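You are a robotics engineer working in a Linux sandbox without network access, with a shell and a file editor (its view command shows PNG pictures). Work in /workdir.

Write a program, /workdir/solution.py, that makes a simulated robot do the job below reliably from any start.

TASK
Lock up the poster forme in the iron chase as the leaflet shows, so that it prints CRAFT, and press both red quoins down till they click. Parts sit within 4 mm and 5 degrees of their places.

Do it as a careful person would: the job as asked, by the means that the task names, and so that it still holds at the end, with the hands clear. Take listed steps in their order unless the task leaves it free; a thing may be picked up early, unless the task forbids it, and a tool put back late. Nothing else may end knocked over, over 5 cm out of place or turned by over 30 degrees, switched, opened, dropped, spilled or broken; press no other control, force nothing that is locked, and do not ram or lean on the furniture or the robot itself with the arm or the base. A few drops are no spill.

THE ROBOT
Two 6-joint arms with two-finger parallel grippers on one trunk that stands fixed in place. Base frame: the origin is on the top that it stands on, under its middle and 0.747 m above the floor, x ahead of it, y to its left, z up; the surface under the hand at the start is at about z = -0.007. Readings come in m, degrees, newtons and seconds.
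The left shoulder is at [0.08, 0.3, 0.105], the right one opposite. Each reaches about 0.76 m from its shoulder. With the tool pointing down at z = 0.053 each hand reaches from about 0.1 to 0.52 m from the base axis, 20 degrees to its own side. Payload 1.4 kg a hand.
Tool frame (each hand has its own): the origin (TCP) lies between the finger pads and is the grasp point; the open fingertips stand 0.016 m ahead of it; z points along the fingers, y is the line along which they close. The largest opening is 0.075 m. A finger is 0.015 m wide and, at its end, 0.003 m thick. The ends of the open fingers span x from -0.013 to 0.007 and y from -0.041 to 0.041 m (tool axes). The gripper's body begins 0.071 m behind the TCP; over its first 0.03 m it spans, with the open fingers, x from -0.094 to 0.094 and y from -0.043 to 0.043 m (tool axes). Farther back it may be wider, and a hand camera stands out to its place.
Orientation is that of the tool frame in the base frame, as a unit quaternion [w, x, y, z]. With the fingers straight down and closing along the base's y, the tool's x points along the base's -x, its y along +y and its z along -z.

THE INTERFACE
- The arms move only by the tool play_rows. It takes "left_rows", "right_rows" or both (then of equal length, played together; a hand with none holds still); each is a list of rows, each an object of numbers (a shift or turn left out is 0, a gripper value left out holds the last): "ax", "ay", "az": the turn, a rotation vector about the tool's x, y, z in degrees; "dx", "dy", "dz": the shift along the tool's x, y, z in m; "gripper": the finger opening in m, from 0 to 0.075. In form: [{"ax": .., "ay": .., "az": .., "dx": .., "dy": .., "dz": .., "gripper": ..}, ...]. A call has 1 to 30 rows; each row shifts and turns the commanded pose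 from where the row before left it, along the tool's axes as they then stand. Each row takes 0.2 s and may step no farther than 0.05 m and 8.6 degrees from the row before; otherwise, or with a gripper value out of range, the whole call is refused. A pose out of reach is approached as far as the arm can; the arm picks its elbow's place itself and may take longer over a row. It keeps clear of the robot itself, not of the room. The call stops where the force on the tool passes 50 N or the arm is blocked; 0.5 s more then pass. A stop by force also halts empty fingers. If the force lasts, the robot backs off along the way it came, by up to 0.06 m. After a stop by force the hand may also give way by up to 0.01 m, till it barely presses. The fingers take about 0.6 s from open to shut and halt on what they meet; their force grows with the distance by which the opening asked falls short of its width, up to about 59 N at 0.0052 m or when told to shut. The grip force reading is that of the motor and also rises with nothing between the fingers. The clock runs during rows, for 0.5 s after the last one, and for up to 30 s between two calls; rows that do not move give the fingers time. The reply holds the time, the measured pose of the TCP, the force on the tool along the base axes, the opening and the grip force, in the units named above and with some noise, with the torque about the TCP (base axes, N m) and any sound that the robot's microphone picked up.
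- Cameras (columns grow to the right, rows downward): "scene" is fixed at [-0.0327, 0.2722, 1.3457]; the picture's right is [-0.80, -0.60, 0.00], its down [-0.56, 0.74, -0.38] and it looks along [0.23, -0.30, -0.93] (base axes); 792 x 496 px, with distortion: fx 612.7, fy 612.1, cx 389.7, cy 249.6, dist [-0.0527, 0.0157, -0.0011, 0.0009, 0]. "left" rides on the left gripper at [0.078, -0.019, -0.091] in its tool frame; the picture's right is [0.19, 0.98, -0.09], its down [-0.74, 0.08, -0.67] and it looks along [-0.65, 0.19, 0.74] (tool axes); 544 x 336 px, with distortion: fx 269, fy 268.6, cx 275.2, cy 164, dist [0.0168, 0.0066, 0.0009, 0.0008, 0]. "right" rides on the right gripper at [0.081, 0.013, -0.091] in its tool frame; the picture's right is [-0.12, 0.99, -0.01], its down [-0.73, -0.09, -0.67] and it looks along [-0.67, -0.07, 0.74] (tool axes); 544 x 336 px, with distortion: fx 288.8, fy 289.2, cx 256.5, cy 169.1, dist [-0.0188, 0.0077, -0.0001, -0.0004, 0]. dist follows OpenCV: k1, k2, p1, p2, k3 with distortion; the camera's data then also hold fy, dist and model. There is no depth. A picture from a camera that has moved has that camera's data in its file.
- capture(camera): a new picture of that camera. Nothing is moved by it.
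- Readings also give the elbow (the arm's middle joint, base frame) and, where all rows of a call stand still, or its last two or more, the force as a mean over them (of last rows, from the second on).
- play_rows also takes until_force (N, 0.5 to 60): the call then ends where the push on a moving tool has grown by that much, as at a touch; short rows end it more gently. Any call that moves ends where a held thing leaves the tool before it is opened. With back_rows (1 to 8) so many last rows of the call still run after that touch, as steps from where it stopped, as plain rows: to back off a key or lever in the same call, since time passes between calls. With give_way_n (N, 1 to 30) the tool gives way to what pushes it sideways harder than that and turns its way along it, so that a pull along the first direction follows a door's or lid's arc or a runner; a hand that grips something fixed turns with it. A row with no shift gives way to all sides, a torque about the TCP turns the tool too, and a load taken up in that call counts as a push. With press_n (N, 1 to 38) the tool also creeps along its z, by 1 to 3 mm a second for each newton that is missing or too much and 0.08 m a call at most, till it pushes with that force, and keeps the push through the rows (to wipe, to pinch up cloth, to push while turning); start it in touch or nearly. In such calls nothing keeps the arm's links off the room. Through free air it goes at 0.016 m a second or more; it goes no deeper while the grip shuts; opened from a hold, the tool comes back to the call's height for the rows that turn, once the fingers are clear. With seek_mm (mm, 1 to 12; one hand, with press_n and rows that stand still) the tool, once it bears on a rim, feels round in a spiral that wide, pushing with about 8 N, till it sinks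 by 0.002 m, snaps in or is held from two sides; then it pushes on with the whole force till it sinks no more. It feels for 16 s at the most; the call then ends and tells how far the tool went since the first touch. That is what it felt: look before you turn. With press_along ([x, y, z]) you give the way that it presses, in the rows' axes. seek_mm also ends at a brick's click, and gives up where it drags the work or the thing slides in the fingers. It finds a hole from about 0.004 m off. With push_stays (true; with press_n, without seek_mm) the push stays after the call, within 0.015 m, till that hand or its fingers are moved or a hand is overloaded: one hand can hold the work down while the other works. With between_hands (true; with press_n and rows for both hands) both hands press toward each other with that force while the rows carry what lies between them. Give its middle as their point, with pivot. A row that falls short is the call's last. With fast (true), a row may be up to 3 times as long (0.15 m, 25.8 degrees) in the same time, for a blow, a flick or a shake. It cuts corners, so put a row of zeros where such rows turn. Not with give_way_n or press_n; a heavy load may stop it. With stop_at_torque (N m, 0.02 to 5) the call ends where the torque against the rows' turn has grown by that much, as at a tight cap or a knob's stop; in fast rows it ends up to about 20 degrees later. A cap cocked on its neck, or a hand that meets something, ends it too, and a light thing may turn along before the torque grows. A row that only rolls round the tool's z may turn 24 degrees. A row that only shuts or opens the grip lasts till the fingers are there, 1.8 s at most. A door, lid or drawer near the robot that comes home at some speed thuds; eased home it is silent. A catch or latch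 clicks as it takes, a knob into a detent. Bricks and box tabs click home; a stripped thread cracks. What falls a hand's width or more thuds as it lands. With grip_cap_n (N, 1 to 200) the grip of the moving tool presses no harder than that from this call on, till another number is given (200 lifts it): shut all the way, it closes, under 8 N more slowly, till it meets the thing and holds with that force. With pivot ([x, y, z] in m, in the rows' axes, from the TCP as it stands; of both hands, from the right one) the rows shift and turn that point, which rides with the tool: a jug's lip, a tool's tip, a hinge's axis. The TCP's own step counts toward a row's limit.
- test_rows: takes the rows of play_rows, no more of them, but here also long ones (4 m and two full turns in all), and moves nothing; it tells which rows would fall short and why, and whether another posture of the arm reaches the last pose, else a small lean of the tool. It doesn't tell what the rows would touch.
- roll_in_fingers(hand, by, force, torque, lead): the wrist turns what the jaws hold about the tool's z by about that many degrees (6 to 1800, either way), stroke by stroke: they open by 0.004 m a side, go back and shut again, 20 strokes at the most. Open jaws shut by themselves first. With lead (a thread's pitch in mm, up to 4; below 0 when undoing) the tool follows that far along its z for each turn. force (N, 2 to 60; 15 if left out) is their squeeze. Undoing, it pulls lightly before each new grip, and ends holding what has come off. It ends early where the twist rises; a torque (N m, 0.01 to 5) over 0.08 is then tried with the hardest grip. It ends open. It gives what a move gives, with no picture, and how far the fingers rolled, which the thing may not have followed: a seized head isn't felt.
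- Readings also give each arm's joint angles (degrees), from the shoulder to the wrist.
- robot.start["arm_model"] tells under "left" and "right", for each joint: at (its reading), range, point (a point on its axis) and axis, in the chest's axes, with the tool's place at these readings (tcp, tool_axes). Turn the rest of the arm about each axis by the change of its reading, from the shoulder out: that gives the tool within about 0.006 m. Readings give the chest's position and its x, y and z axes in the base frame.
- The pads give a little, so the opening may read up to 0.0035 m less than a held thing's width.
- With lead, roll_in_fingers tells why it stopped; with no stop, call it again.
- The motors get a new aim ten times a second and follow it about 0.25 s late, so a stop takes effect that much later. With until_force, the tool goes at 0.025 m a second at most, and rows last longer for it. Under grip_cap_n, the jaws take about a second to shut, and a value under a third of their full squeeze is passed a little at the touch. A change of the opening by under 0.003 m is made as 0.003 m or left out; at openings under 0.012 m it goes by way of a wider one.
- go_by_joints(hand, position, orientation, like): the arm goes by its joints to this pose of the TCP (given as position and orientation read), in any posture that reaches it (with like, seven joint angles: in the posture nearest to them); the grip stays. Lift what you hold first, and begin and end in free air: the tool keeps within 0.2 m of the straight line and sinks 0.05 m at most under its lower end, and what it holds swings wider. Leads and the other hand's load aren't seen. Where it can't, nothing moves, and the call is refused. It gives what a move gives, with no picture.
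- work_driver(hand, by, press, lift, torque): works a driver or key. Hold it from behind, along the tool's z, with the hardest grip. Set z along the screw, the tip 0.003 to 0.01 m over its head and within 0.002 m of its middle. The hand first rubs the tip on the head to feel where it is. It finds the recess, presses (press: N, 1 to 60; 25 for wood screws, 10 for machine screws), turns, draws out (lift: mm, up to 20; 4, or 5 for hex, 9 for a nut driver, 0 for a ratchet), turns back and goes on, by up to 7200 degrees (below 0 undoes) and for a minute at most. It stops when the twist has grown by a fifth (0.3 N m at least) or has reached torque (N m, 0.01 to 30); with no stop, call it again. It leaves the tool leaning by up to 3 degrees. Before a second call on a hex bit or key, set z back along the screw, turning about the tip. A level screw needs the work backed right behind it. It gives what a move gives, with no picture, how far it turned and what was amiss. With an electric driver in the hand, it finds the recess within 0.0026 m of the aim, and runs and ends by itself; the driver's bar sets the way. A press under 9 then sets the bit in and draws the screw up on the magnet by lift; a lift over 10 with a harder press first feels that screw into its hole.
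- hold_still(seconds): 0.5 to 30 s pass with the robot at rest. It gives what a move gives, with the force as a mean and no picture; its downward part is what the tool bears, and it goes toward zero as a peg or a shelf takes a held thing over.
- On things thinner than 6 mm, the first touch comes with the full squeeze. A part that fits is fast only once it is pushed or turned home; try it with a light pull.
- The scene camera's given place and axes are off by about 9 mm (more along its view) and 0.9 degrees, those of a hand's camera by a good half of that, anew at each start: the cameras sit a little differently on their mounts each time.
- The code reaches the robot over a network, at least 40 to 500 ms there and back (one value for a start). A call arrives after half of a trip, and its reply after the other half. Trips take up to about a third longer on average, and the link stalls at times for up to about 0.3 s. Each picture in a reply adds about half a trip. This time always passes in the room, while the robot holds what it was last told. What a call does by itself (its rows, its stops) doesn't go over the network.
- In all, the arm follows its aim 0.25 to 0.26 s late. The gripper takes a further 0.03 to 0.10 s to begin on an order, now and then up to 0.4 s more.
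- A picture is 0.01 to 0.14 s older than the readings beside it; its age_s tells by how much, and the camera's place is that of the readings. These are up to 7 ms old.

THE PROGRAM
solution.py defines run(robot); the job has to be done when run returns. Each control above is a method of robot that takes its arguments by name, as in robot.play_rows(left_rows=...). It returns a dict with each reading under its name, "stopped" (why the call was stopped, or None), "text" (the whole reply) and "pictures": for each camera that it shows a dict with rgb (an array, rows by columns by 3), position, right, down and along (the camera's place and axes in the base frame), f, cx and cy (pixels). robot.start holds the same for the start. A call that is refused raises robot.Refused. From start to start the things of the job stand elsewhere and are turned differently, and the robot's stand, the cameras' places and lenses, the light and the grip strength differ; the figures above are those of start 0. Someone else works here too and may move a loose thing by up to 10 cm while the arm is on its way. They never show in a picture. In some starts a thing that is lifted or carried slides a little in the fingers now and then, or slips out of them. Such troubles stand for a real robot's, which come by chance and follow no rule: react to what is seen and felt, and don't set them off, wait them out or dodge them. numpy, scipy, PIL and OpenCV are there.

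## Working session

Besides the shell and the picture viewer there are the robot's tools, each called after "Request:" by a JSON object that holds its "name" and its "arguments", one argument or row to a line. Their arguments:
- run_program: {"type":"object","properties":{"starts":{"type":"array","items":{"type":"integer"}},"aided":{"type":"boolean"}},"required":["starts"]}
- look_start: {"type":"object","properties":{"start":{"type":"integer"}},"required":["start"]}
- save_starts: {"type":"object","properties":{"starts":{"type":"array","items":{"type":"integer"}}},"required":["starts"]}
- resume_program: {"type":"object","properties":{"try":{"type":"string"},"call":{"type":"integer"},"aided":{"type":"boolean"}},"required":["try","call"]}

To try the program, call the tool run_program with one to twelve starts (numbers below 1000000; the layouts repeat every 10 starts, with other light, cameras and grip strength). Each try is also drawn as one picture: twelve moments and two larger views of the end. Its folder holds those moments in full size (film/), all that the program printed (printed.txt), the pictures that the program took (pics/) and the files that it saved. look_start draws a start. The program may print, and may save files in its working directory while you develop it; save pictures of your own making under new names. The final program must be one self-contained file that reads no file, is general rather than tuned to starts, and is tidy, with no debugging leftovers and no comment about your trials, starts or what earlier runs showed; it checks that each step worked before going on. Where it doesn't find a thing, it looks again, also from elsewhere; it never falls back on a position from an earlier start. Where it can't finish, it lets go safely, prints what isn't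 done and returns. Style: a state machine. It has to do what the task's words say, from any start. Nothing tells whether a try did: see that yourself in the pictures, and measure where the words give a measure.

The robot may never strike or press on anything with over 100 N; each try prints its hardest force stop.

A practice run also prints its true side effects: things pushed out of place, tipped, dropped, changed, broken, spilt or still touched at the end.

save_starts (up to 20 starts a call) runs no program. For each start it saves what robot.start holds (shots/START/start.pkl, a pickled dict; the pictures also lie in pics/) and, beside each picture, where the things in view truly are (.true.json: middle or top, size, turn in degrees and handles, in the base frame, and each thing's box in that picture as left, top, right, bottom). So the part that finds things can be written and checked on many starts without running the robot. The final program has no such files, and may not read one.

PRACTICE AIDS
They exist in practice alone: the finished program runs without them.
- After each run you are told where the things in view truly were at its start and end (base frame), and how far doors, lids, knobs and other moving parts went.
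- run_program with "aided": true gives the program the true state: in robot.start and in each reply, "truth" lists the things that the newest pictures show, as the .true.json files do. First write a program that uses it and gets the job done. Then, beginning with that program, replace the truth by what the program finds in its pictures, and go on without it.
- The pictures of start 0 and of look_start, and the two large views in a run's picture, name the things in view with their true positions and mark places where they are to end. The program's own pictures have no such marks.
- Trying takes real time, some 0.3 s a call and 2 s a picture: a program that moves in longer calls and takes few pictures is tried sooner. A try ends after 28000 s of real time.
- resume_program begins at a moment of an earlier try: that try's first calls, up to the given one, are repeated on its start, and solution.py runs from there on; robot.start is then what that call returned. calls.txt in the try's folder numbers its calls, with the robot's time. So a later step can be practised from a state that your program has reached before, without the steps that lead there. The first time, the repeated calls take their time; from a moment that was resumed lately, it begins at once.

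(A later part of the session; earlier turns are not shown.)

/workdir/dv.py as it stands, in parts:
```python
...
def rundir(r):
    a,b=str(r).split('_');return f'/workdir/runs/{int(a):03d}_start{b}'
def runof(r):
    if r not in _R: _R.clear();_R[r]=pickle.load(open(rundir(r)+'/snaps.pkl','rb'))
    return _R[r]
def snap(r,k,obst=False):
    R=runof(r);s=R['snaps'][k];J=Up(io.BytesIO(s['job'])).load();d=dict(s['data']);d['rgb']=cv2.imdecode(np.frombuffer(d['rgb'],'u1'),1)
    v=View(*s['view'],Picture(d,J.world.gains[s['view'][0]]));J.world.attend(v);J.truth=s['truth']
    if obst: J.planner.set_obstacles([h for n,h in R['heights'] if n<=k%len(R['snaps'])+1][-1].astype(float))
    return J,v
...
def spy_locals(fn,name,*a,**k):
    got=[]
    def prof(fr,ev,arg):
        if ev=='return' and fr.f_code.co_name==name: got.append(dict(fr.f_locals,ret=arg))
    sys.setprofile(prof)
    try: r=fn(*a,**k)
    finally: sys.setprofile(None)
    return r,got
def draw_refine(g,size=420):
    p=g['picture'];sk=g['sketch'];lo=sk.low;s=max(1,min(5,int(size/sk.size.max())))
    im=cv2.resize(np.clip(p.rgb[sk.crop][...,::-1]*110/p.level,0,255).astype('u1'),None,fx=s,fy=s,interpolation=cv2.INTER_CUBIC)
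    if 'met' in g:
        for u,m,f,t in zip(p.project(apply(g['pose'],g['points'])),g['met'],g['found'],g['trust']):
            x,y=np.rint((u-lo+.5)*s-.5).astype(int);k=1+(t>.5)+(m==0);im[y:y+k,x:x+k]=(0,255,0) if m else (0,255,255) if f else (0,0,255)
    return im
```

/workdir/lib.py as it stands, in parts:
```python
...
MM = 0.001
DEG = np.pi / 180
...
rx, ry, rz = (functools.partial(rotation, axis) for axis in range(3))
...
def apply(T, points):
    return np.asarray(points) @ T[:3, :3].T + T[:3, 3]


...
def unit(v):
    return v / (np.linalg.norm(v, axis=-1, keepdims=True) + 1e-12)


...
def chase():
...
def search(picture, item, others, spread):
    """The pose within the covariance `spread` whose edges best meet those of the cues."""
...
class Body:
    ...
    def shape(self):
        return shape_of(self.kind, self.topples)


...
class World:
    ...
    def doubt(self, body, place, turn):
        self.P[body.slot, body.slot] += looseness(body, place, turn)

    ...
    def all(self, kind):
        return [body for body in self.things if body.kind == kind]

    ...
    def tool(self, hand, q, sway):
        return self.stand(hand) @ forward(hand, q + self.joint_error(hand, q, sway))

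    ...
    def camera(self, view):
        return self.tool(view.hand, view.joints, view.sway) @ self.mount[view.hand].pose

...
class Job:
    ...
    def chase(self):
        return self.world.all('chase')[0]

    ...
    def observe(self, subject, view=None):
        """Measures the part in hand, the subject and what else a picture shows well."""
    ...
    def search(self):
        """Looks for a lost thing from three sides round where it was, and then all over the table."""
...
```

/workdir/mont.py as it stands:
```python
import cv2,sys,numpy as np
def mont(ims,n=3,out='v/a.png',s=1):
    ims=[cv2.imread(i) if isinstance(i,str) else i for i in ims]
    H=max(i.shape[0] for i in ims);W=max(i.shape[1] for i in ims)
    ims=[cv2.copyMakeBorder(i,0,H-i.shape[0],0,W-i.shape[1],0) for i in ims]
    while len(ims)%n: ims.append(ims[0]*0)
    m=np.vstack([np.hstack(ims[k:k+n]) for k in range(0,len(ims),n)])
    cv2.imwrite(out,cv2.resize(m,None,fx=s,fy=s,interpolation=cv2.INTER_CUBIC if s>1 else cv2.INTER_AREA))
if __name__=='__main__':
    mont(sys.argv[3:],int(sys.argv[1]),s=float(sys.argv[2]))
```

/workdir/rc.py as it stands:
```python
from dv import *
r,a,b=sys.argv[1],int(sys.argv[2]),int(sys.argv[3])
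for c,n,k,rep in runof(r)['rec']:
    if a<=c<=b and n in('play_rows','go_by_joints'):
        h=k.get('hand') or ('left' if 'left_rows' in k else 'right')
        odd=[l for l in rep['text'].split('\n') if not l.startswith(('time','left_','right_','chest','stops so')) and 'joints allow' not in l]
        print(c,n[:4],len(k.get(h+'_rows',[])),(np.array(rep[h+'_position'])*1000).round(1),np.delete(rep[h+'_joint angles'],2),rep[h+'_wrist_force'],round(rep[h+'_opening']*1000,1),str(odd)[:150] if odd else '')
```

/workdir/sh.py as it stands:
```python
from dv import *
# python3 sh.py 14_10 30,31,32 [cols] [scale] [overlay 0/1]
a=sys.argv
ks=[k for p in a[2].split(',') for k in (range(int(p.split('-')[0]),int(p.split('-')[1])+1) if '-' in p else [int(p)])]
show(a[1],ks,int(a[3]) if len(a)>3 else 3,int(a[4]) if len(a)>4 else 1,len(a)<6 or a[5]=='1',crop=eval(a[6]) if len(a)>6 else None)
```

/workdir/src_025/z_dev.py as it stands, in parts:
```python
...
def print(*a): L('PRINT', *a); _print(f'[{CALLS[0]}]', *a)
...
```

View /workdir/v/b.png

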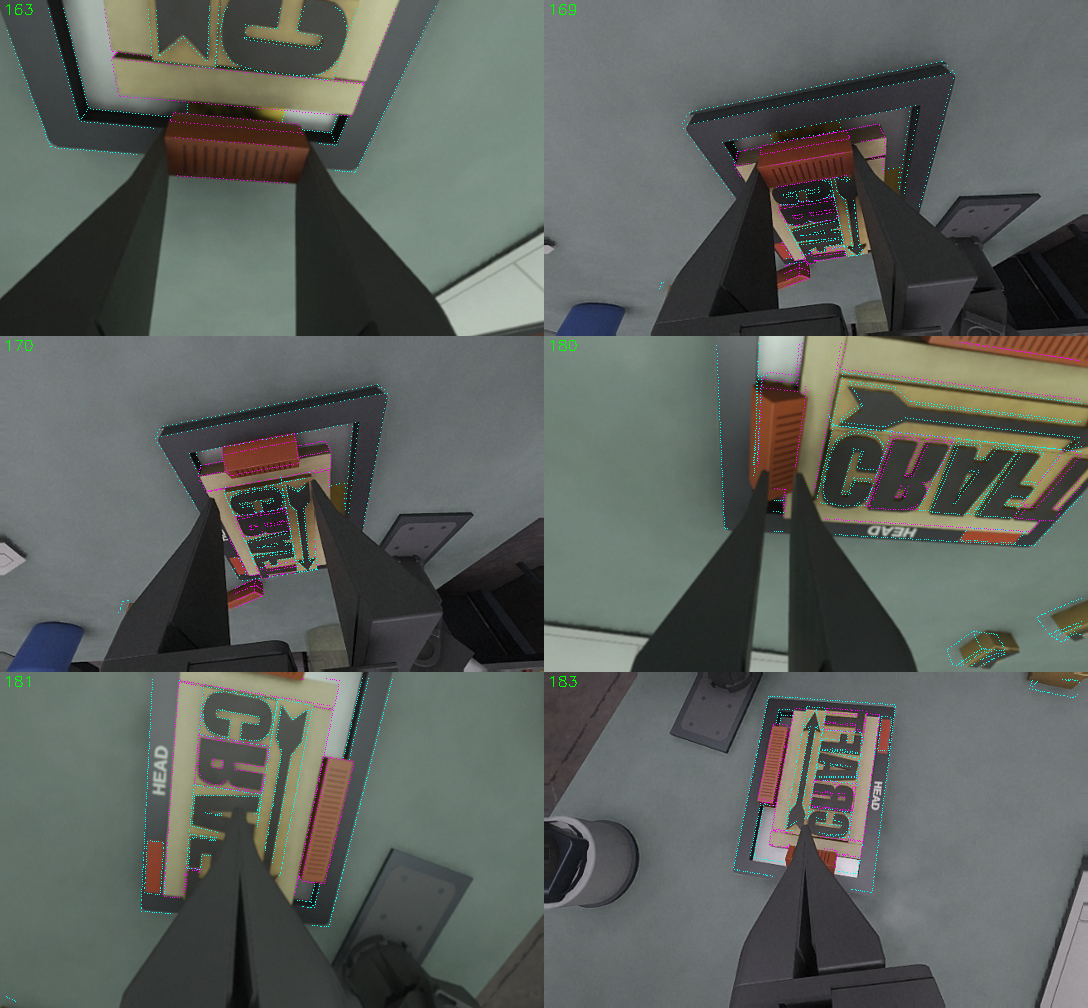

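View /workdir/v/a.png

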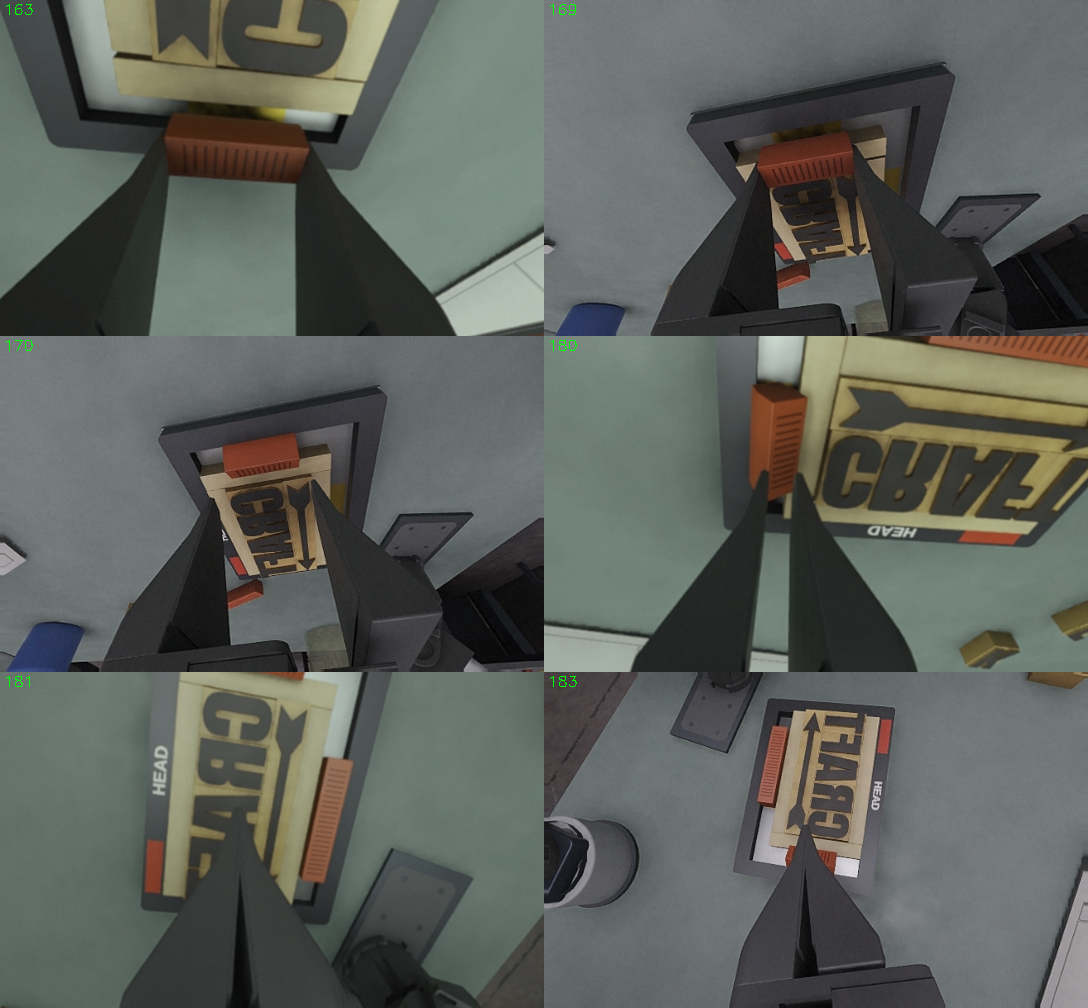

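```bash
cd /workdir && export OMP_NUM_THREADS=1 OPENBLAS_NUM_THREADS=1; sed -n 60,148p src/b_shapes.py | cut -c1-170
cat > t22.py <<'E'
from dv import *
r,k,kind=sys.argv[1],int(sys.argv[2]),sys.argv[3]
J,v=snap(r,k);W=J.world;b=W.all(kind)[0]
W.doubt(b,1.5*MM,1.5*MM/b.shape.size.max())
m,got=spy_locals(W.measure,'refine',v,b,12*MM)
for g in got:
    x=g['ret'];print(x and (round(x.support,2),x.count,round(x.misfit,2),round(x.residue,2),round(x.weakest,2)), 'met' in g and g['met'].sum()/g['trust'].sum())
mont([draw_refine(g,1000) for g in got],2,'v/a.png')
E
python3 t22.py 28_209 180 chase; python3 rc.py 28_209 596 605;  python3 rc.py 28_209 633 643
```

```text
    faces = lid([sections[0][0]], sections[0][1], material, -1) + lid([sections[-1][0]], sections[-1][1], material)
    return faces + [f for a, b in zip(sections, sections[1:]) for f in walls(*a, *b, material)]


def type_block(width, depth, *outlines):
    loops = [np.reshape(outline, (-1, 2)) for outline in outlines]
    body = loft([(oblong(width, depth), 0), (oblong(width, depth), 20.3)], WOOD)
    return Shape(body + lid(loops, 23.3, INK) + [f for loop in loops for f in walls(loop, 20.3, loop, 23.3, WOOD)])


def strip(length):
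    return Shape(loft([(oblong(length, 17), 0), (oblong(length, 17), 16)], WOOD))


def quoin(length):
    return Shape(loft([(oblong(length, 15), 0), (oblong(length, 20), 11), (oblong(length, 20), 22)], RED))


def chase():
    outer, inner = oblong(236, 168), oblong(200, 132)[::-1]
    faces = lid([outer, inner], 16, IRON) + walls(outer, 0, outer, 16, IRON) + walls(inner, 4, inner, 16, IRON)
    for material, (x, y, z), size in MARKS:
        faces += lid([oblong(*size, x, y)], z, material)
    bars = [((-118, y, 0), (118, y + 18, 16)) for y in (-84, 66)] + [((x, -84, 0), (x + 18, 84, 16)) for x in (-118, 100)]
    return Shape(faces + lid([inner], 4, PLATE), boxes=bars + [((-100, -66, 0), (100, 66, 4))])


@functools.lru_cache(64)
def gripper(opening):
    """The hand in tool axes. Only the fingers' outline toward the camera is matched."""
    cuts = [(-64, -62, 7.2, 23.6), (-56.3, -62, 6.9, 23.6), (-13.4, -31.7, 5.7, 6.8), (15.3, -7.7, 4.5, 2.6)]
    faces, edges = loft([(oblong(90, 86, -31), -75), (oblong(90, 86, -31), -64)], BLACK), []
    for side in (1, -1):
        pad = side * opening / 2
        faces += loft([(oblong(front - back, thick, (front + back) / 2, pad + side * thick / 2), z)
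                       for z, back, front, thick in cuts], BLACK)
        line = [(front, pad + side * thick, z) for z, _, front, thick in cuts[1:]]
        line += [(4.5, pad, 15.3), (-7.7, pad, 15.3), (-31.7, pad, -13.4)][:3 if opening > 20 else 1]
        edges += zip(line, line[1:])
    return Shape(faces, edges)


MARKS = [(RED, (-77.5, 75.4, 16.2), (46, 12.8)), (YELLOW, (-18.7, -56, 4.2), (96, 16)),
         (YELLOW, (90.3, 10.4, 4.2), (16, 51.6))]
SHAPES = {
    'chase': chase(),
    'long strip': strip(161.7),
    'short strip': strip(110.2),
    'long quoin': quoin(100),
    'short quoin': quoin(56),
    'arrow': type_block(161.7, 25.4, [-77, 0, -51, -10.2, -53.5, -3.6, 46, -3.6, 55.5, -9.3, 77.5, -9.3, 69, 0,
                                      77.5, 9.3, 55.5, 9.3, 46, 3.6, -53.5, 3.6, -51, 10.2]),
    'T': type_block(29.2, 50.8, [6.1, -23.8, 6.1, 14.2, 13, 14.2, 13, 23.8, -13, 23.8, -13, 14.2, -6.1, 14.2,
                                 -6.1, -23.8]),
    'F': type_block(27.6, 50.8, [12.2, -23.8, 12.2, 23.8, -12.2, 23.8, -12.2, 14.2, -.2, 14.2, -.2, 6.6, -11.4, 6.6,
                                 -11.4, -2.8, -.2, -2.8, -.2, -23.8]),
    'A': type_block(37.9, 50.8, [17.3, -23.8, 11.5, 23.8, -11.5, 23.8, -17.3, -23.8, -4.6, -23.8, -3.7, -16.2,
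                                 3.7, -16.2, 4.6, -23.8], [2.6, -8.6, -2.6, -8.6, 0, 16]),
    'R': type_block(34.5, 50.8, [15.6, -23.8, 15.6, 23.8, -5, 23.8, -12.5, 20.8, -15.4, 13, -14.2, 6, -10.3, 2.7,
                                 -14, .3, -15.6, -6, -15.6, -23.8, -2.7, -23.8, -2.7, -1.3, 2.2, -1, 2.2, -23.8],
                    [2.2, 6, -3.3, 6.5, -3.3, 13.8, 2.2, 14.3]),
    'C': type_block(31, 50.8, [0, -24.3, 7, -23, 12, -18.8, 14, -11, 14, 11, 12, 18.8, 7, 23, 0, 24.3, -7, 23,
                               -12, 19, -14, 12, -14, 5, -2.7, 5, -2.6, 15, 2.6, 15, 2.6, -15, -2.6, -15, -2.7, -3.4,
                               -14, -3.4, -14, -11, -12, -18.8, -7, -23]),
    'E': type_block(26.2, 50.8, [11.5, -23.8, 11.5, 23.8, -11, 23.8, -11, 14.2, .3, 14.2, .3, 5.2, -10.5, 5.2,
                                 -10.5, -4, .3, -4, .3, -14.2, -11.5, -14.2, -11.5, -23.8]),
    'K': type_block(36.2, 50.8, [16.5, -23.8, 16.5, 23.8, 3.8, 23.8, 3.8, 5, -1.8, 23.8, -14.8, 23.8, -7.8, 2.3,
                                 -16.5, -23.8, -3, -23.8, 3.7, -2.5, 3.7, -23.8]),
}
FLOOR, TYPE_HIGH = 4 * MM, 27.3 * MM
LETTERS = tuple('TFARCEK')
SPARE_LETTERS = ('E', 'K')
PLAIN = ('long strip', 'short strip', 'long quoin', 'short quoin')
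RIB_PITCH = 4.03 * MM


@functools.lru_cache(None)
def shape_of(kind, topples):
    """The shape of a thing that has toppled that many times about its long axis."""
    shape = SHAPES.get(kind)
    if not topples:
        return shape
    R = rotation(shape.long_axis, topples * np.pi / 2).round()
    corners = shape.corners @ R.T
    foot, lit, faces = (*corners.mean(0)[:2], corners[:, 2].min()), {side: top for top, side in SHADED.items()}, []
    for loops, normal, material in shape.faces:
        lighting = lit if R[2] @ normal > 0.9 else SHADED
        faces.append(Face([(loop @ R.T - foot) / MM for loop in loops], R @ normal, lighting.get(material, material)))
    return Shape(faces)
(np.float32(0.6), 339, np.float64(0.03), np.float32(0.41), np.float64(0.19)) 0.60098785
(np.float32(0.6), 347, np.float64(0.03), np.float32(0.42), np.float64(0.19)) 0.599252
597 play 5 [245.2  87.4  49. ] [ 51.6   8.6 112.1  54.4  88.1 -25.4] [0.1, 0.8, 0.7] 51.0 
598 play 7 [246.9  87.4  47.7] [ 51.5   9.2 111.7  54.5  88.2 -25.7] [-1.1, -0.2, -0.4] 51.0 
599 play 7 [248.   85.8  50. ] [ 51.6   9.2 111.2  54.7  88.4 -25.6] [-0.1, 0.0, -0.8] 51.0 
600 play 8 [246.4  86.8  42.1] [ 51.7   9.6 112.7  53.2  88.3 -25.6] [0.1, 0.2, 6.7] 51.0 
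601 go_b 0 [246.5  87.2  42.8] [ 51.7   9.5 112.6  53.4  88.3 -25.6] [0.6, 0.6, 2.8] 51.0 
602 play 8 [246.5  87.2  42.2] [ 51.6   9.6 112.7  53.2  88.2 -25.6] [0.7, -0.3, 6.2] 51.0 
603 go_b 0 [246.4  87.   42.8] [ 51.6   9.5 112.6  53.4  88.3 -25.6] [-0.2, 0.3, 2.7] 51.0 
604 go_b 0 [246.6  87.3  42.9] [ 51.6   9.5 112.6  53.4  88.3 -25.6] [0.4, 0.1, 2.8] 51.0 
605 play 8 [247.6  87.2  85.6] [ 51.5   7.7 104.7  63.2  88.3 -25.8] [0.2, 0.4, -0.6] 51.0 
634 play 2 [254.  106.2  49.7] [ 66.   42.5  62.5  67.1  84.8 -38.6] [-1.0, -2.4, -0.1] 51.0 
635 play 7 [252.2 105.6  40. ] [ 66.1  42.6  64.6  65.2  84.5 -38.8] [0.0, 0.1, 4.9] 51.0 
636 play 5 [252.1 105.7  39.8] [ 66.1  42.6  64.6  65.2  84.5 -38.8] [0.4, 0.2, 4.6] 51.0 
637 play 2 [251.7 105.8  39.7] [ 66.2  42.6  64.6  65.1  84.5 -38.8] [0.1, -1.5, 5.0] 51.0 
638 play 2 [251.7 105.8  39.7] [ 66.2  42.6  64.6  65.1  84.5 -38.8] [0.7, -0.6, 4.0] 51.0 
639 play 2 [251.7 105.8  39.7] [ 66.2  42.6  64.6  65.1  84.5 -38.8] [0.2, -0.8, 3.3] 51.0 
640 play 2 [251.7 105.8  39.7] [ 66.2  42.6  64.6  65.1  84.5 -38.8] [-0.6, -1.0, 3.3] 51.0 
641 play 2 [251.7 106.   39.8] [ 66.2  42.6  64.6  65.1  84.4 -39.1] [-0.1, -0.2, 4.5] 51.0 
642 play 3 [251.6 106.3  34. ] [ 66.2  43.3  64.6  64.9  84.3 -39.1] [0.3, 0.1, -0.2] 55.9 
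643 play 8 [253.  105.8  79.2] [ 66.   43.1  54.8  74.6  84.3 -39.2] [-0.7, -0.3, -0.9] 55.9 
```

View /workdir/v/a.png

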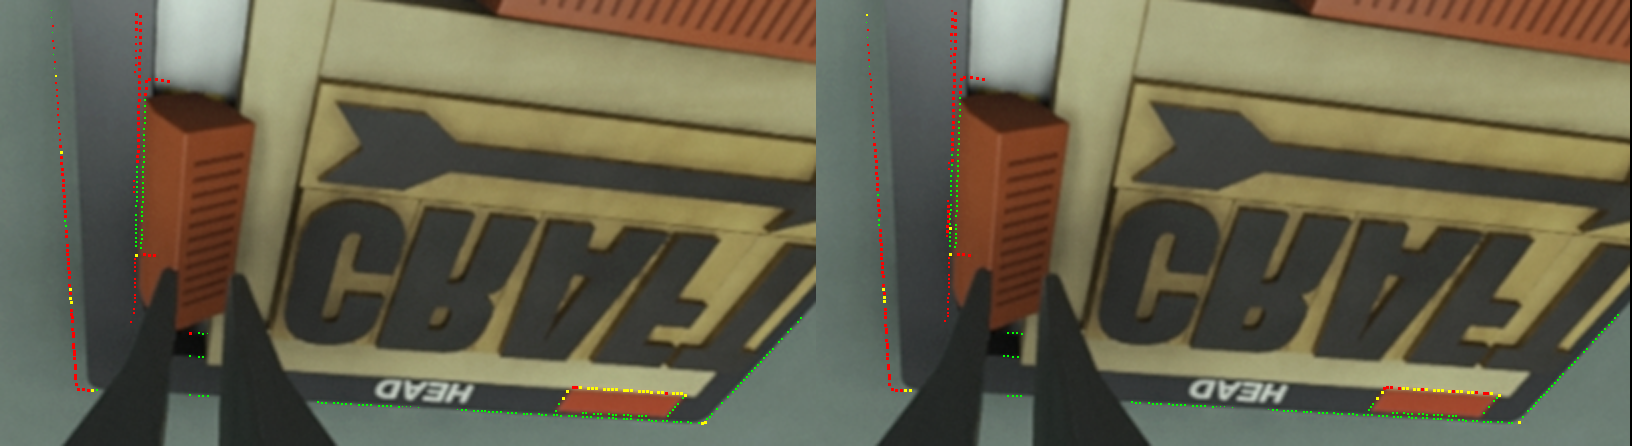

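```bash
cd /workdir && export OMP_NUM_THREADS=1 OPENBLAS_NUM_THREADS=1; python3 sh.py 28_209 161,162,163,164,167,168,169,170 2 3 1 "(140,80,350,200)"
```

```text
(no output)
```

View /workdir/v/a.png

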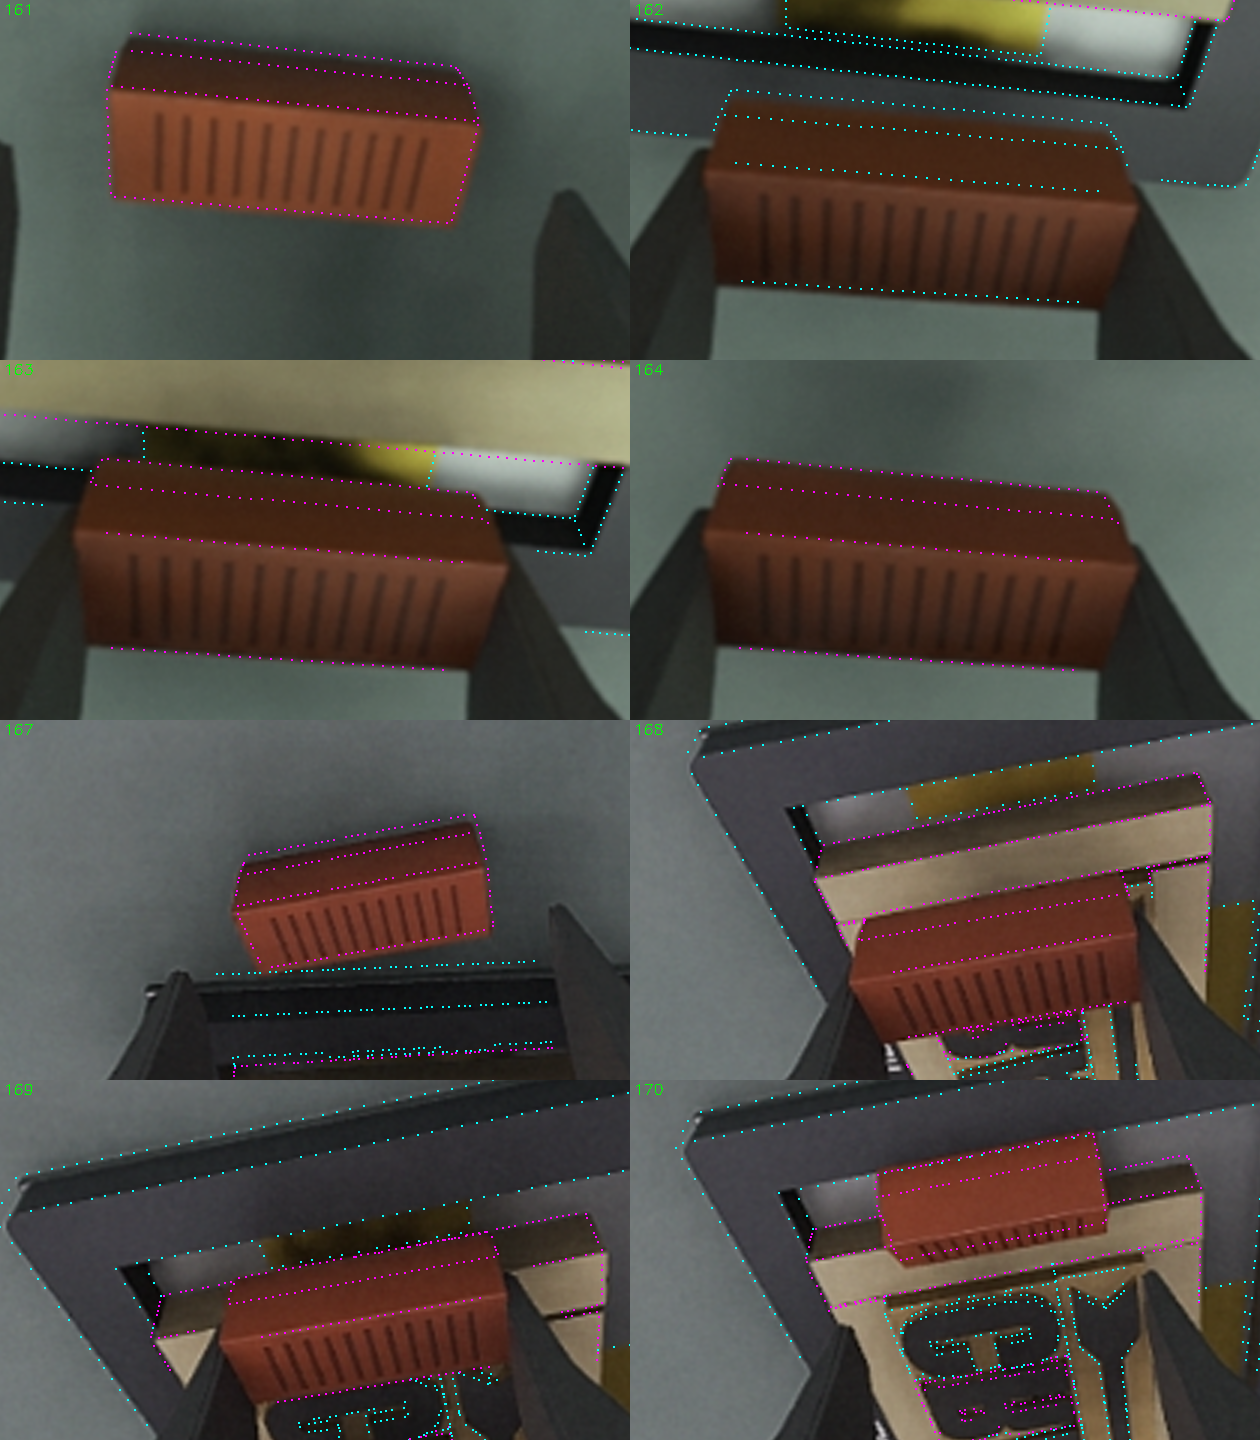

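```bash
cd /workdir && export OMP_NUM_THREADS=1 OPENBLAS_NUM_THREADS=1; ls runs | tail -40 | tr '\n' ' '; cat > t23.py <<'E'
from dv import *
KEY={'arrow': 'arrow', 'long strip': 'long furn', 'short strip': 'short furn', 'long quoin': 'long wedge', 'short quoin': 'short wedge'}
import re
for r in sys.argv[1:]:
    R=runof(r);log=open(rundir(r)+'/log.txt').read().split('\n');ks=[];n=9
    for l in log:
        if re.search(r'\] SET ',l): n=0
        elif re.search(r'\] [A-Z]+ ',l): n=9
        m=re.search(r'look #(\d+)',l)
        if m:
            n+=1
            if n==2: ks.append(int(m.group(1)))
    out=[]
    for k in ks:
        J,v=snap(r,k);W=J.world;p=J.load
        if not p or not J.truth: continue
        try: J.observe(J.chase,v)
        except Setback: continue
        ch=[t for t in J.truth if 'chase' in t['name']];ts=[t for t in J.truth if KEY.get(p.kind,f' {p.kind.lower()} letter') in t['name']]
        if not ch or not ts: continue
        t=max(ts,key=lambda t:t['centre'][2]);C=J.chase.pose
        c=apply(W.tool(v.hand,v.joints,v.sway)@p.pose,np.array([0,0,p.shape.size[2]/2*W.scale]))
        rel=c-apply(C,np.array([0,0,.008*W.scale]))
        Ct=rz(ch[0]['yaw']*DEG)
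        e=C[:3,:3]@Ct.T@(np.array(t['centre'])-ch[0]['centre'])-rel
        s=unit(c-W.camera(v)[:3,3])
        out.append(f"{p.kind[:1]+p.kind.split()[-1][:1]}{v.hand[0]} {e@s/MM:.1f}")
    print(r,f'{W.scale:.3f}',' | '.join(out))
E
python3 t23.py 24_31 24_33 24_35 24_36 24_37 20_30 20_32 20_34 20_39 20_41 20_43 20_19 20_14
```

```text
019_start17 019_start18 019_start19 020_start14 020_start19 020_start30 020_start31 020_start32 020_start33 020_start34 020_start39 020_start41 020_start43 021_start31 022_start31 023_start0 024_start31 024_start33 024_start35 024_start36 024_start37 024_start38 025_start40 025_start42 025_start45 025_start46 027_start45 027_start55 027_start65 027_start75 028_start200 028_start201 028_start202 028_start203 028_start204 028_start205 028_start206 028_start207 028_start208 028_start209 24_31 0.962 lsr -2.3 | TTl -1.1 | FFr -1.1 | AAr -1.4 | RRl 0.1 | CCr -1.3 | aar -0.8 | lsr -0.9 | ssr -1.4 | sqr -0.0 | lqr -0.6
24_33 0.947 lsr -0.4 | TTl -0.8 | FFl -1.8 | AAl -0.9 | RRl -0.7 | CCl -0.1 | aal -1.1 | lsr -3.3 | ssr -1.4 | sql -0.8 | lql -7.3 | lqr -1.1
24_35 1.037 lsr -4.2 | TTr 0.7 | FFl -1.0 | AAl -1.1 | RRl -0.2 | CCr -0.9 | aar -1.1 | lsr -2.1 | ssr -2.0 | sqr -3.2 | lqr -0.5
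24_36 0.971 lsr -3.7 | TTl -0.4 | FFr -0.5 | AAl -0.8 | RRr -0.3 | CCl -0.6 | aar -1.6 | lsr -1.6 | ssr -2.5 | sqr -1.4 | lqr 1.2
24_37 0.951 lsl -1.4 | TTl -1.3 | FFl -1.9 | AAl -1.1 | RRl -2.1 | CCl -0.9 | aal -1.1 | lsl -1.9 | ssr -1.3 | sql -2.5 | lql -0.1
20_30 0.959 lsr -3.6 | TTl -1.5 | FFr -1.1 | AAl -1.4 | RRr -1.1 | CCl -0.3 | aar -1.2 | lsr -2.2 | ssr -2.1 | sqr -2.3 | lqr -0.7
20_32 0.961 lsl -2.8 | TTl 0.2 | FFl -0.9 | AAl -0.8 | RRl 0.2 | CCl 0.2 | aal -1.5 | lsl -1.7 | ssr -1.9 | sql -1.5 | lql -1.3
20_34 0.937 lsl -3.2 | TTl -0.7 | FFl -1.6 | AAl -0.8 | RRl -1.7 | CCl -0.5 | aar 0.4 | lsl -2.5 | ssr -1.7 | sql -2.2 | lql -1.2
20_39 0.918 lsl -2.5 | TTl -1.3 | FFl -0.3 | AAl -1.4 | RRl -0.4 | CCl -0.2 | aal -1.5 | lsr -1.0 | ssr -0.9 | sql -3.3 | sqr -2.9 | lql -2.3
20_41 0.961 lsr -2.5 | TTl -0.5 | FFr -1.4 | AAr -0.7 | RRl 0.1 | CCr -1.8 | aar -1.7 | lsr -8.9 | ssr -2.5 | sqr -1.1 | lqr 0.6
20_43 0.947 lsr -1.2 | TTl -0.5 | FFl -1.7 | AAl -1.6 | RRl -0.9 | CCl 0.1 | aal -1.0 | lsr -2.2 | ssr -0.3 | sql -0.4 | lql -2.2
20_19 0.918 lsl -4.2 | TTl -1.7 | FFl -2.4 | AAl -1.1 | RRl -0.1 | CCl -0.6 | aal -1.0 | lsr -0.7 | ssr -1.8 | sql -2.6 | lql -0.4
20_14 0.939 lsl -3.5 | TTl -0.1 | FFl -1.1 | AAl -1.6 | RRl -1.1 | CCl -0.5 | aar 1.1 | lsl -3.1 | ssr -2.5 | sql -1.0 | lql -1.9
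```

Request:
{"name": "run_program", "arguments": {
  "starts": [209],
  "aided": true
}}

```text
start 209: the program ran to its end; ended at 1565 s after 784 calls; force stops 0; side effects: none; picture: runs/029_start209/film.png
truly, at the start (base frame, m): iron chase middle [0.23, 0.178, 0.003], turned -78.0 degrees; wooden t letter middle [0.284, 0.481, 0.007], turned 37.0 degrees; wooden f letter middle [0.39, 0.325, 0.007], turned -104.0 degrees; wooden a letter middle [0.445, 0.267, 0.007], turned -28.0 degrees; wooden r letter middle [0.369, 0.153, 0.007], turned 97.0 degrees; wooden c letter middle [0.139, 0.412, 0.007], turned -2.0 degrees; wooden arrow block middle [0.349, -0.03, 0.007], turned -41.0 degrees; long furniture strip middle [0.127, -0.036, 0.003], turned -159.0 degrees; long furniture strip middle [0.337, -0.133, 0.003], turned -71.0 degrees; short furniture strip middle [0.201, -0.159, 0.003], turned 43.0 degrees; long wedge quoin middle [0.292, 0.363, 0.006], turned -139.0 degrees; short wedge quoin middle [0.377, 0.518, 0.006], turned -143.0 degrees; wooden k letter middle [0.441, 0.408, 0.007], turned -88.0 degrees; wooden e letter middle [0.355, 0.457, 0.007], turned -109.0 degrees; oil can middle [0.602, 0.469, 0.089], turned 42.0 degrees; poster forme leaflet middle [0.607, 0.033, 0.128], turned -93.0 degrees
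truly, at the end (base frame, m): iron chase middle [0.23, 0.178, 0.003], turned -78.0 degrees; wooden t letter middle [0.235, 0.26, 0.01], turned -78.0 degrees; wooden f letter middle [0.241, 0.234, 0.01], turned -78.0 degrees; wooden a letter middle [0.247, 0.205, 0.01], turned -78.0 degrees; wooden r letter middle [0.254, 0.172, 0.01], turned -78.0 degrees; wooden c letter middle [0.26, 0.142, 0.01], turned -78.0 degrees; wooden arrow block middle [0.213, 0.193, 0.01], turned -78.0 degrees; long furniture strip middle [0.279, 0.207, 0.007], turned 102.0 degrees; long furniture strip middle [0.193, 0.188, 0.007], turned -78.0 degrees; short furniture strip middle [0.253, 0.116, 0.007], turned 12.0 degrees; long wedge quoin middle [0.176, 0.185, 0.01], turned 102.0 degrees; short wedge quoin middle [0.257, 0.099, 0.01], turned 101.0 degrees; wooden e letter middle [0.355, 0.457, 0.007], turned -109.0 degrees; wooden k letter middle [0.441, 0.408, 0.007], turned -88.0 degrees; developer tank middle [0.088, 0.614, 0.061], turned 125.0 degrees
[298] PICK: the arrow is not where it was
[322] SET: the left arm stopped: stopped in row 6 (left hand): the held thing left the tool; the commanded pose is now the measured one
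[322] RECOVER: the arrow is not where it was
[654] SET: the left hand is held up
[715] SNUG: no room to push the letter F
[716] SNUG: no room to push the letter F
[717] SNUG: no room to push the letter F
[718] SNUG: no room to push the letter F
[719] SNUG: no room to push the letter F
[782] The forme is locked up.
calls 784 looks 193 t 1565 cpu 235 scale 0.919 clicked 2
```

```bash
cd /workdir && export OMP_NUM_THREADS=1 OPENBLAS_NUM_THREADS=1; sed -n 1,59p src/b_shapes.py; python3 t23.py 29_209; ./lg.sh 29_209 640 730 s; ./lg.sh 29_209 700 716 v | grep -E "look| F "
```

```text
# -------------------------------------------------------------------- shapes
# Outlines are in millimetres at nominal size; the common scale is measured in the run.

TABLE, WOOD, WOOD_SIDE, INK, RED, RED_SIDE, IRON, PLATE, YELLOW, BLACK = range(10)
SHADED = {WOOD: WOOD_SIDE, RED: RED_SIDE}
CUES = np.array([(0, 0, 0), (1, 0, .1), (.9, 0, -.5), (.1, 0, -.35), (0, 1, -.1), (0, 1, -.6),
                 (0, 0, -.3), (0, 0, .2), (1, 0, .1), (0, 0, -.5)], 'f4')
Face = namedtuple('Face', 'loops normal material')


class Shape:
    """A solid made of flat faces, with points along the edges that pictures are matched to."""

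    def __init__(self, faces, edges=None, boxes=None):
        self.faces = [Face([np.array(loop) * MM for loop in f.loops], f.normal, f.material) for f in faces]
        keys = [(f.material, int(np.argmax(np.r_[f.normal, -f.normal]))) for f in faces]
        tints = sorted(set(keys))
        self.tint = [tints.index(key) for key in keys]
        self.materials = [material for material, _ in tints]
        loops = [np.array(loop) for f in faces for loop in f.loops]
        if edges is None:
            edges = sorted({tuple(sorted((tuple(a), tuple(b)))) for loop in loops for a, b in pairs(loop)})
        points, tangents = [], []
        for a, b in np.array(edges, float):
            count = max(1, int(np.linalg.norm(b - a) / 1.5))
            points += [a + (b - a) * (k + 0.5) / count for k in range(count)]
            tangents += [unit(b - a)] * count
        self.points, self.tangents = np.array(points) * MM, np.array(tangents)
        low, high = np.vstack(loops).min(0) * MM, np.vstack(loops).max(0) * MM
        self.size = high - low
        self.long_axis = int(self.size[1] > self.size[0])
        self.corners = np.array(list(itertools.product(*zip(low, high))))
        self.boxes = np.array(boxes) * MM if boxes else [(low, high)]


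def pairs(loop):
    return zip(loop, np.roll(loop, -1, axis=0))


def oblong(width, depth, x=0, y=0):
    return [(x + a * width / 2, y + b * depth / 2) for a, b in ((1, -1), (1, 1), (-1, 1), (-1, -1))]


def raised(loop, z):
    return np.array([(x, y, z) for x, y in loop], float)


def lid(loops, z, material, up=1):
    return [Face([raised(loop, z) for loop in loops], np.array([0.0, 0.0, up]), material)]


def walls(lower, z0, upper, z1, material):
    quads = [(a, b, d, c) for (a, b), (c, d) in zip(pairs(raised(lower, z0)), pairs(raised(upper, z1)))]
    return [Face([q], unit(np.cross(q[2] - q[0], q[3] - q[1])), SHADED.get(material, material)) for q in quads]


def loft(sections, material):
29_209 0.919 lsl -2.3 | TTl -2.6 | FFl -1.7 | AAl -0.4 | RRl -0.3 | CCl 0.4 | aal -1.5 | lsr -0.3 | ssr -1.9 | sql -2.7 | sqr -2.5 | lql -0.7
[654 1342s] PRINT SET: the left hand is held up
[654 1342s] RECOVER side quoin cpu 221
[656 1344s] RELAY side quoin cpu 226
[669 1368s] PICK side quoin cpu 226
[669 1368s]   grasp right w 51.4 cost 0.2 tilt 8 at (228.4 28.2 -0.0) 
[679 1389s] SET side quoin cpu 227
[699 1422s]   => side quoin (-0.0 1.9 1.0)<-0.8> true (-0.1 2.1) -1 z5 t0
[699 1422s] SNUG side quoin cpu 228
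[714 1444s]   => side quoin (-0.1 -0.6 1.0)<-0.7> true (0.4 -0.0) -1 z5 t0
[714 1444s] SNUG letter F cpu 229
[715 1444s] PRINT SNUG: no room to push the letter F
[715 1444s] RECOVER letter F cpu 229
[715 1444s] SNUG letter F cpu 229
[716 1444s] PRINT SNUG: no room to push the letter F
[716 1444s] RECOVER letter F cpu 230
[716 1444s] SNUG letter F cpu 230
[717 1444s] PRINT SNUG: no room to push the letter F
[717 1444s] RECOVER letter F cpu 230
[717 1444s] SNUG letter F cpu 230
[718 1444s] PRINT SNUG: no room to push the letter F
[718 1444s] RECOVER letter F cpu 230
[718 1444s] SNUG letter F cpu 230
[719 1444s] PRINT SNUG: no room to push the letter F
[719 1444s] RECOVER letter F cpu 230
[723 1454s] PICK foot quoin cpu 230
[723 1454s]   grasp left w 18.4 cost 1.4 tilt 8 at (275.7 359.8 -0.1) 
[703 1426s]   look #181 right (278.7 99.2 52.4) <55.4 41.9 63.8 62.1 65.0 -45.0>
[703 1426s]       F in sup 0.77 n 27 mis 0.04 res 0.59 d (5.7 -0.7 -0.0) <-0.0 -0.0 4.5>
[704 1428s]   slide n=1 miss 1.1/1.5 (0.4 -0.9 -0.4) z (45.7) F [1.5, 0.6, 0.4]
[705 1430s]   slide n=1 miss 1.3/1.5 (-0.0 -0.5 1.2) z (25.7) F [0.4, -0.1, 0.3]
[711 1440s]   slide n=6 miss 0.9/1.5 (0.2 -0.5 -0.7) z (25.7) F [0.0, -0.3, -0.3]
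[712 1442s]   slide n=1 miss 1.9/inf (-0.7 1.6 0.8) z (27.1) F [-2.0, -1.1, -1.3]
[713 1444s]   slide n=1 miss 3.9/inf (0.6 0.5 -3.8) z (72.8) F [-0.8, 0.3, 0.1]
[714 1444s]   look #182 right (278.2 101.3 69.0) <55.6 41.4 61.0 64.7 65.3 -44.8>
[714 1444s]       F in sup 0.81 n 35 mis 0.04 res 0.56 d (0.3 0.5 -0.0) <0.0 -0.0 -1.7>
[714 1444s] SNUG letter F cpu 229
[715 1444s] RECOVER letter F cpu 229
[715 1444s] SNUG letter F cpu 229
[716 1444s] RECOVER letter F cpu 230
[716 1444s] SNUG letter F cpu 230
```

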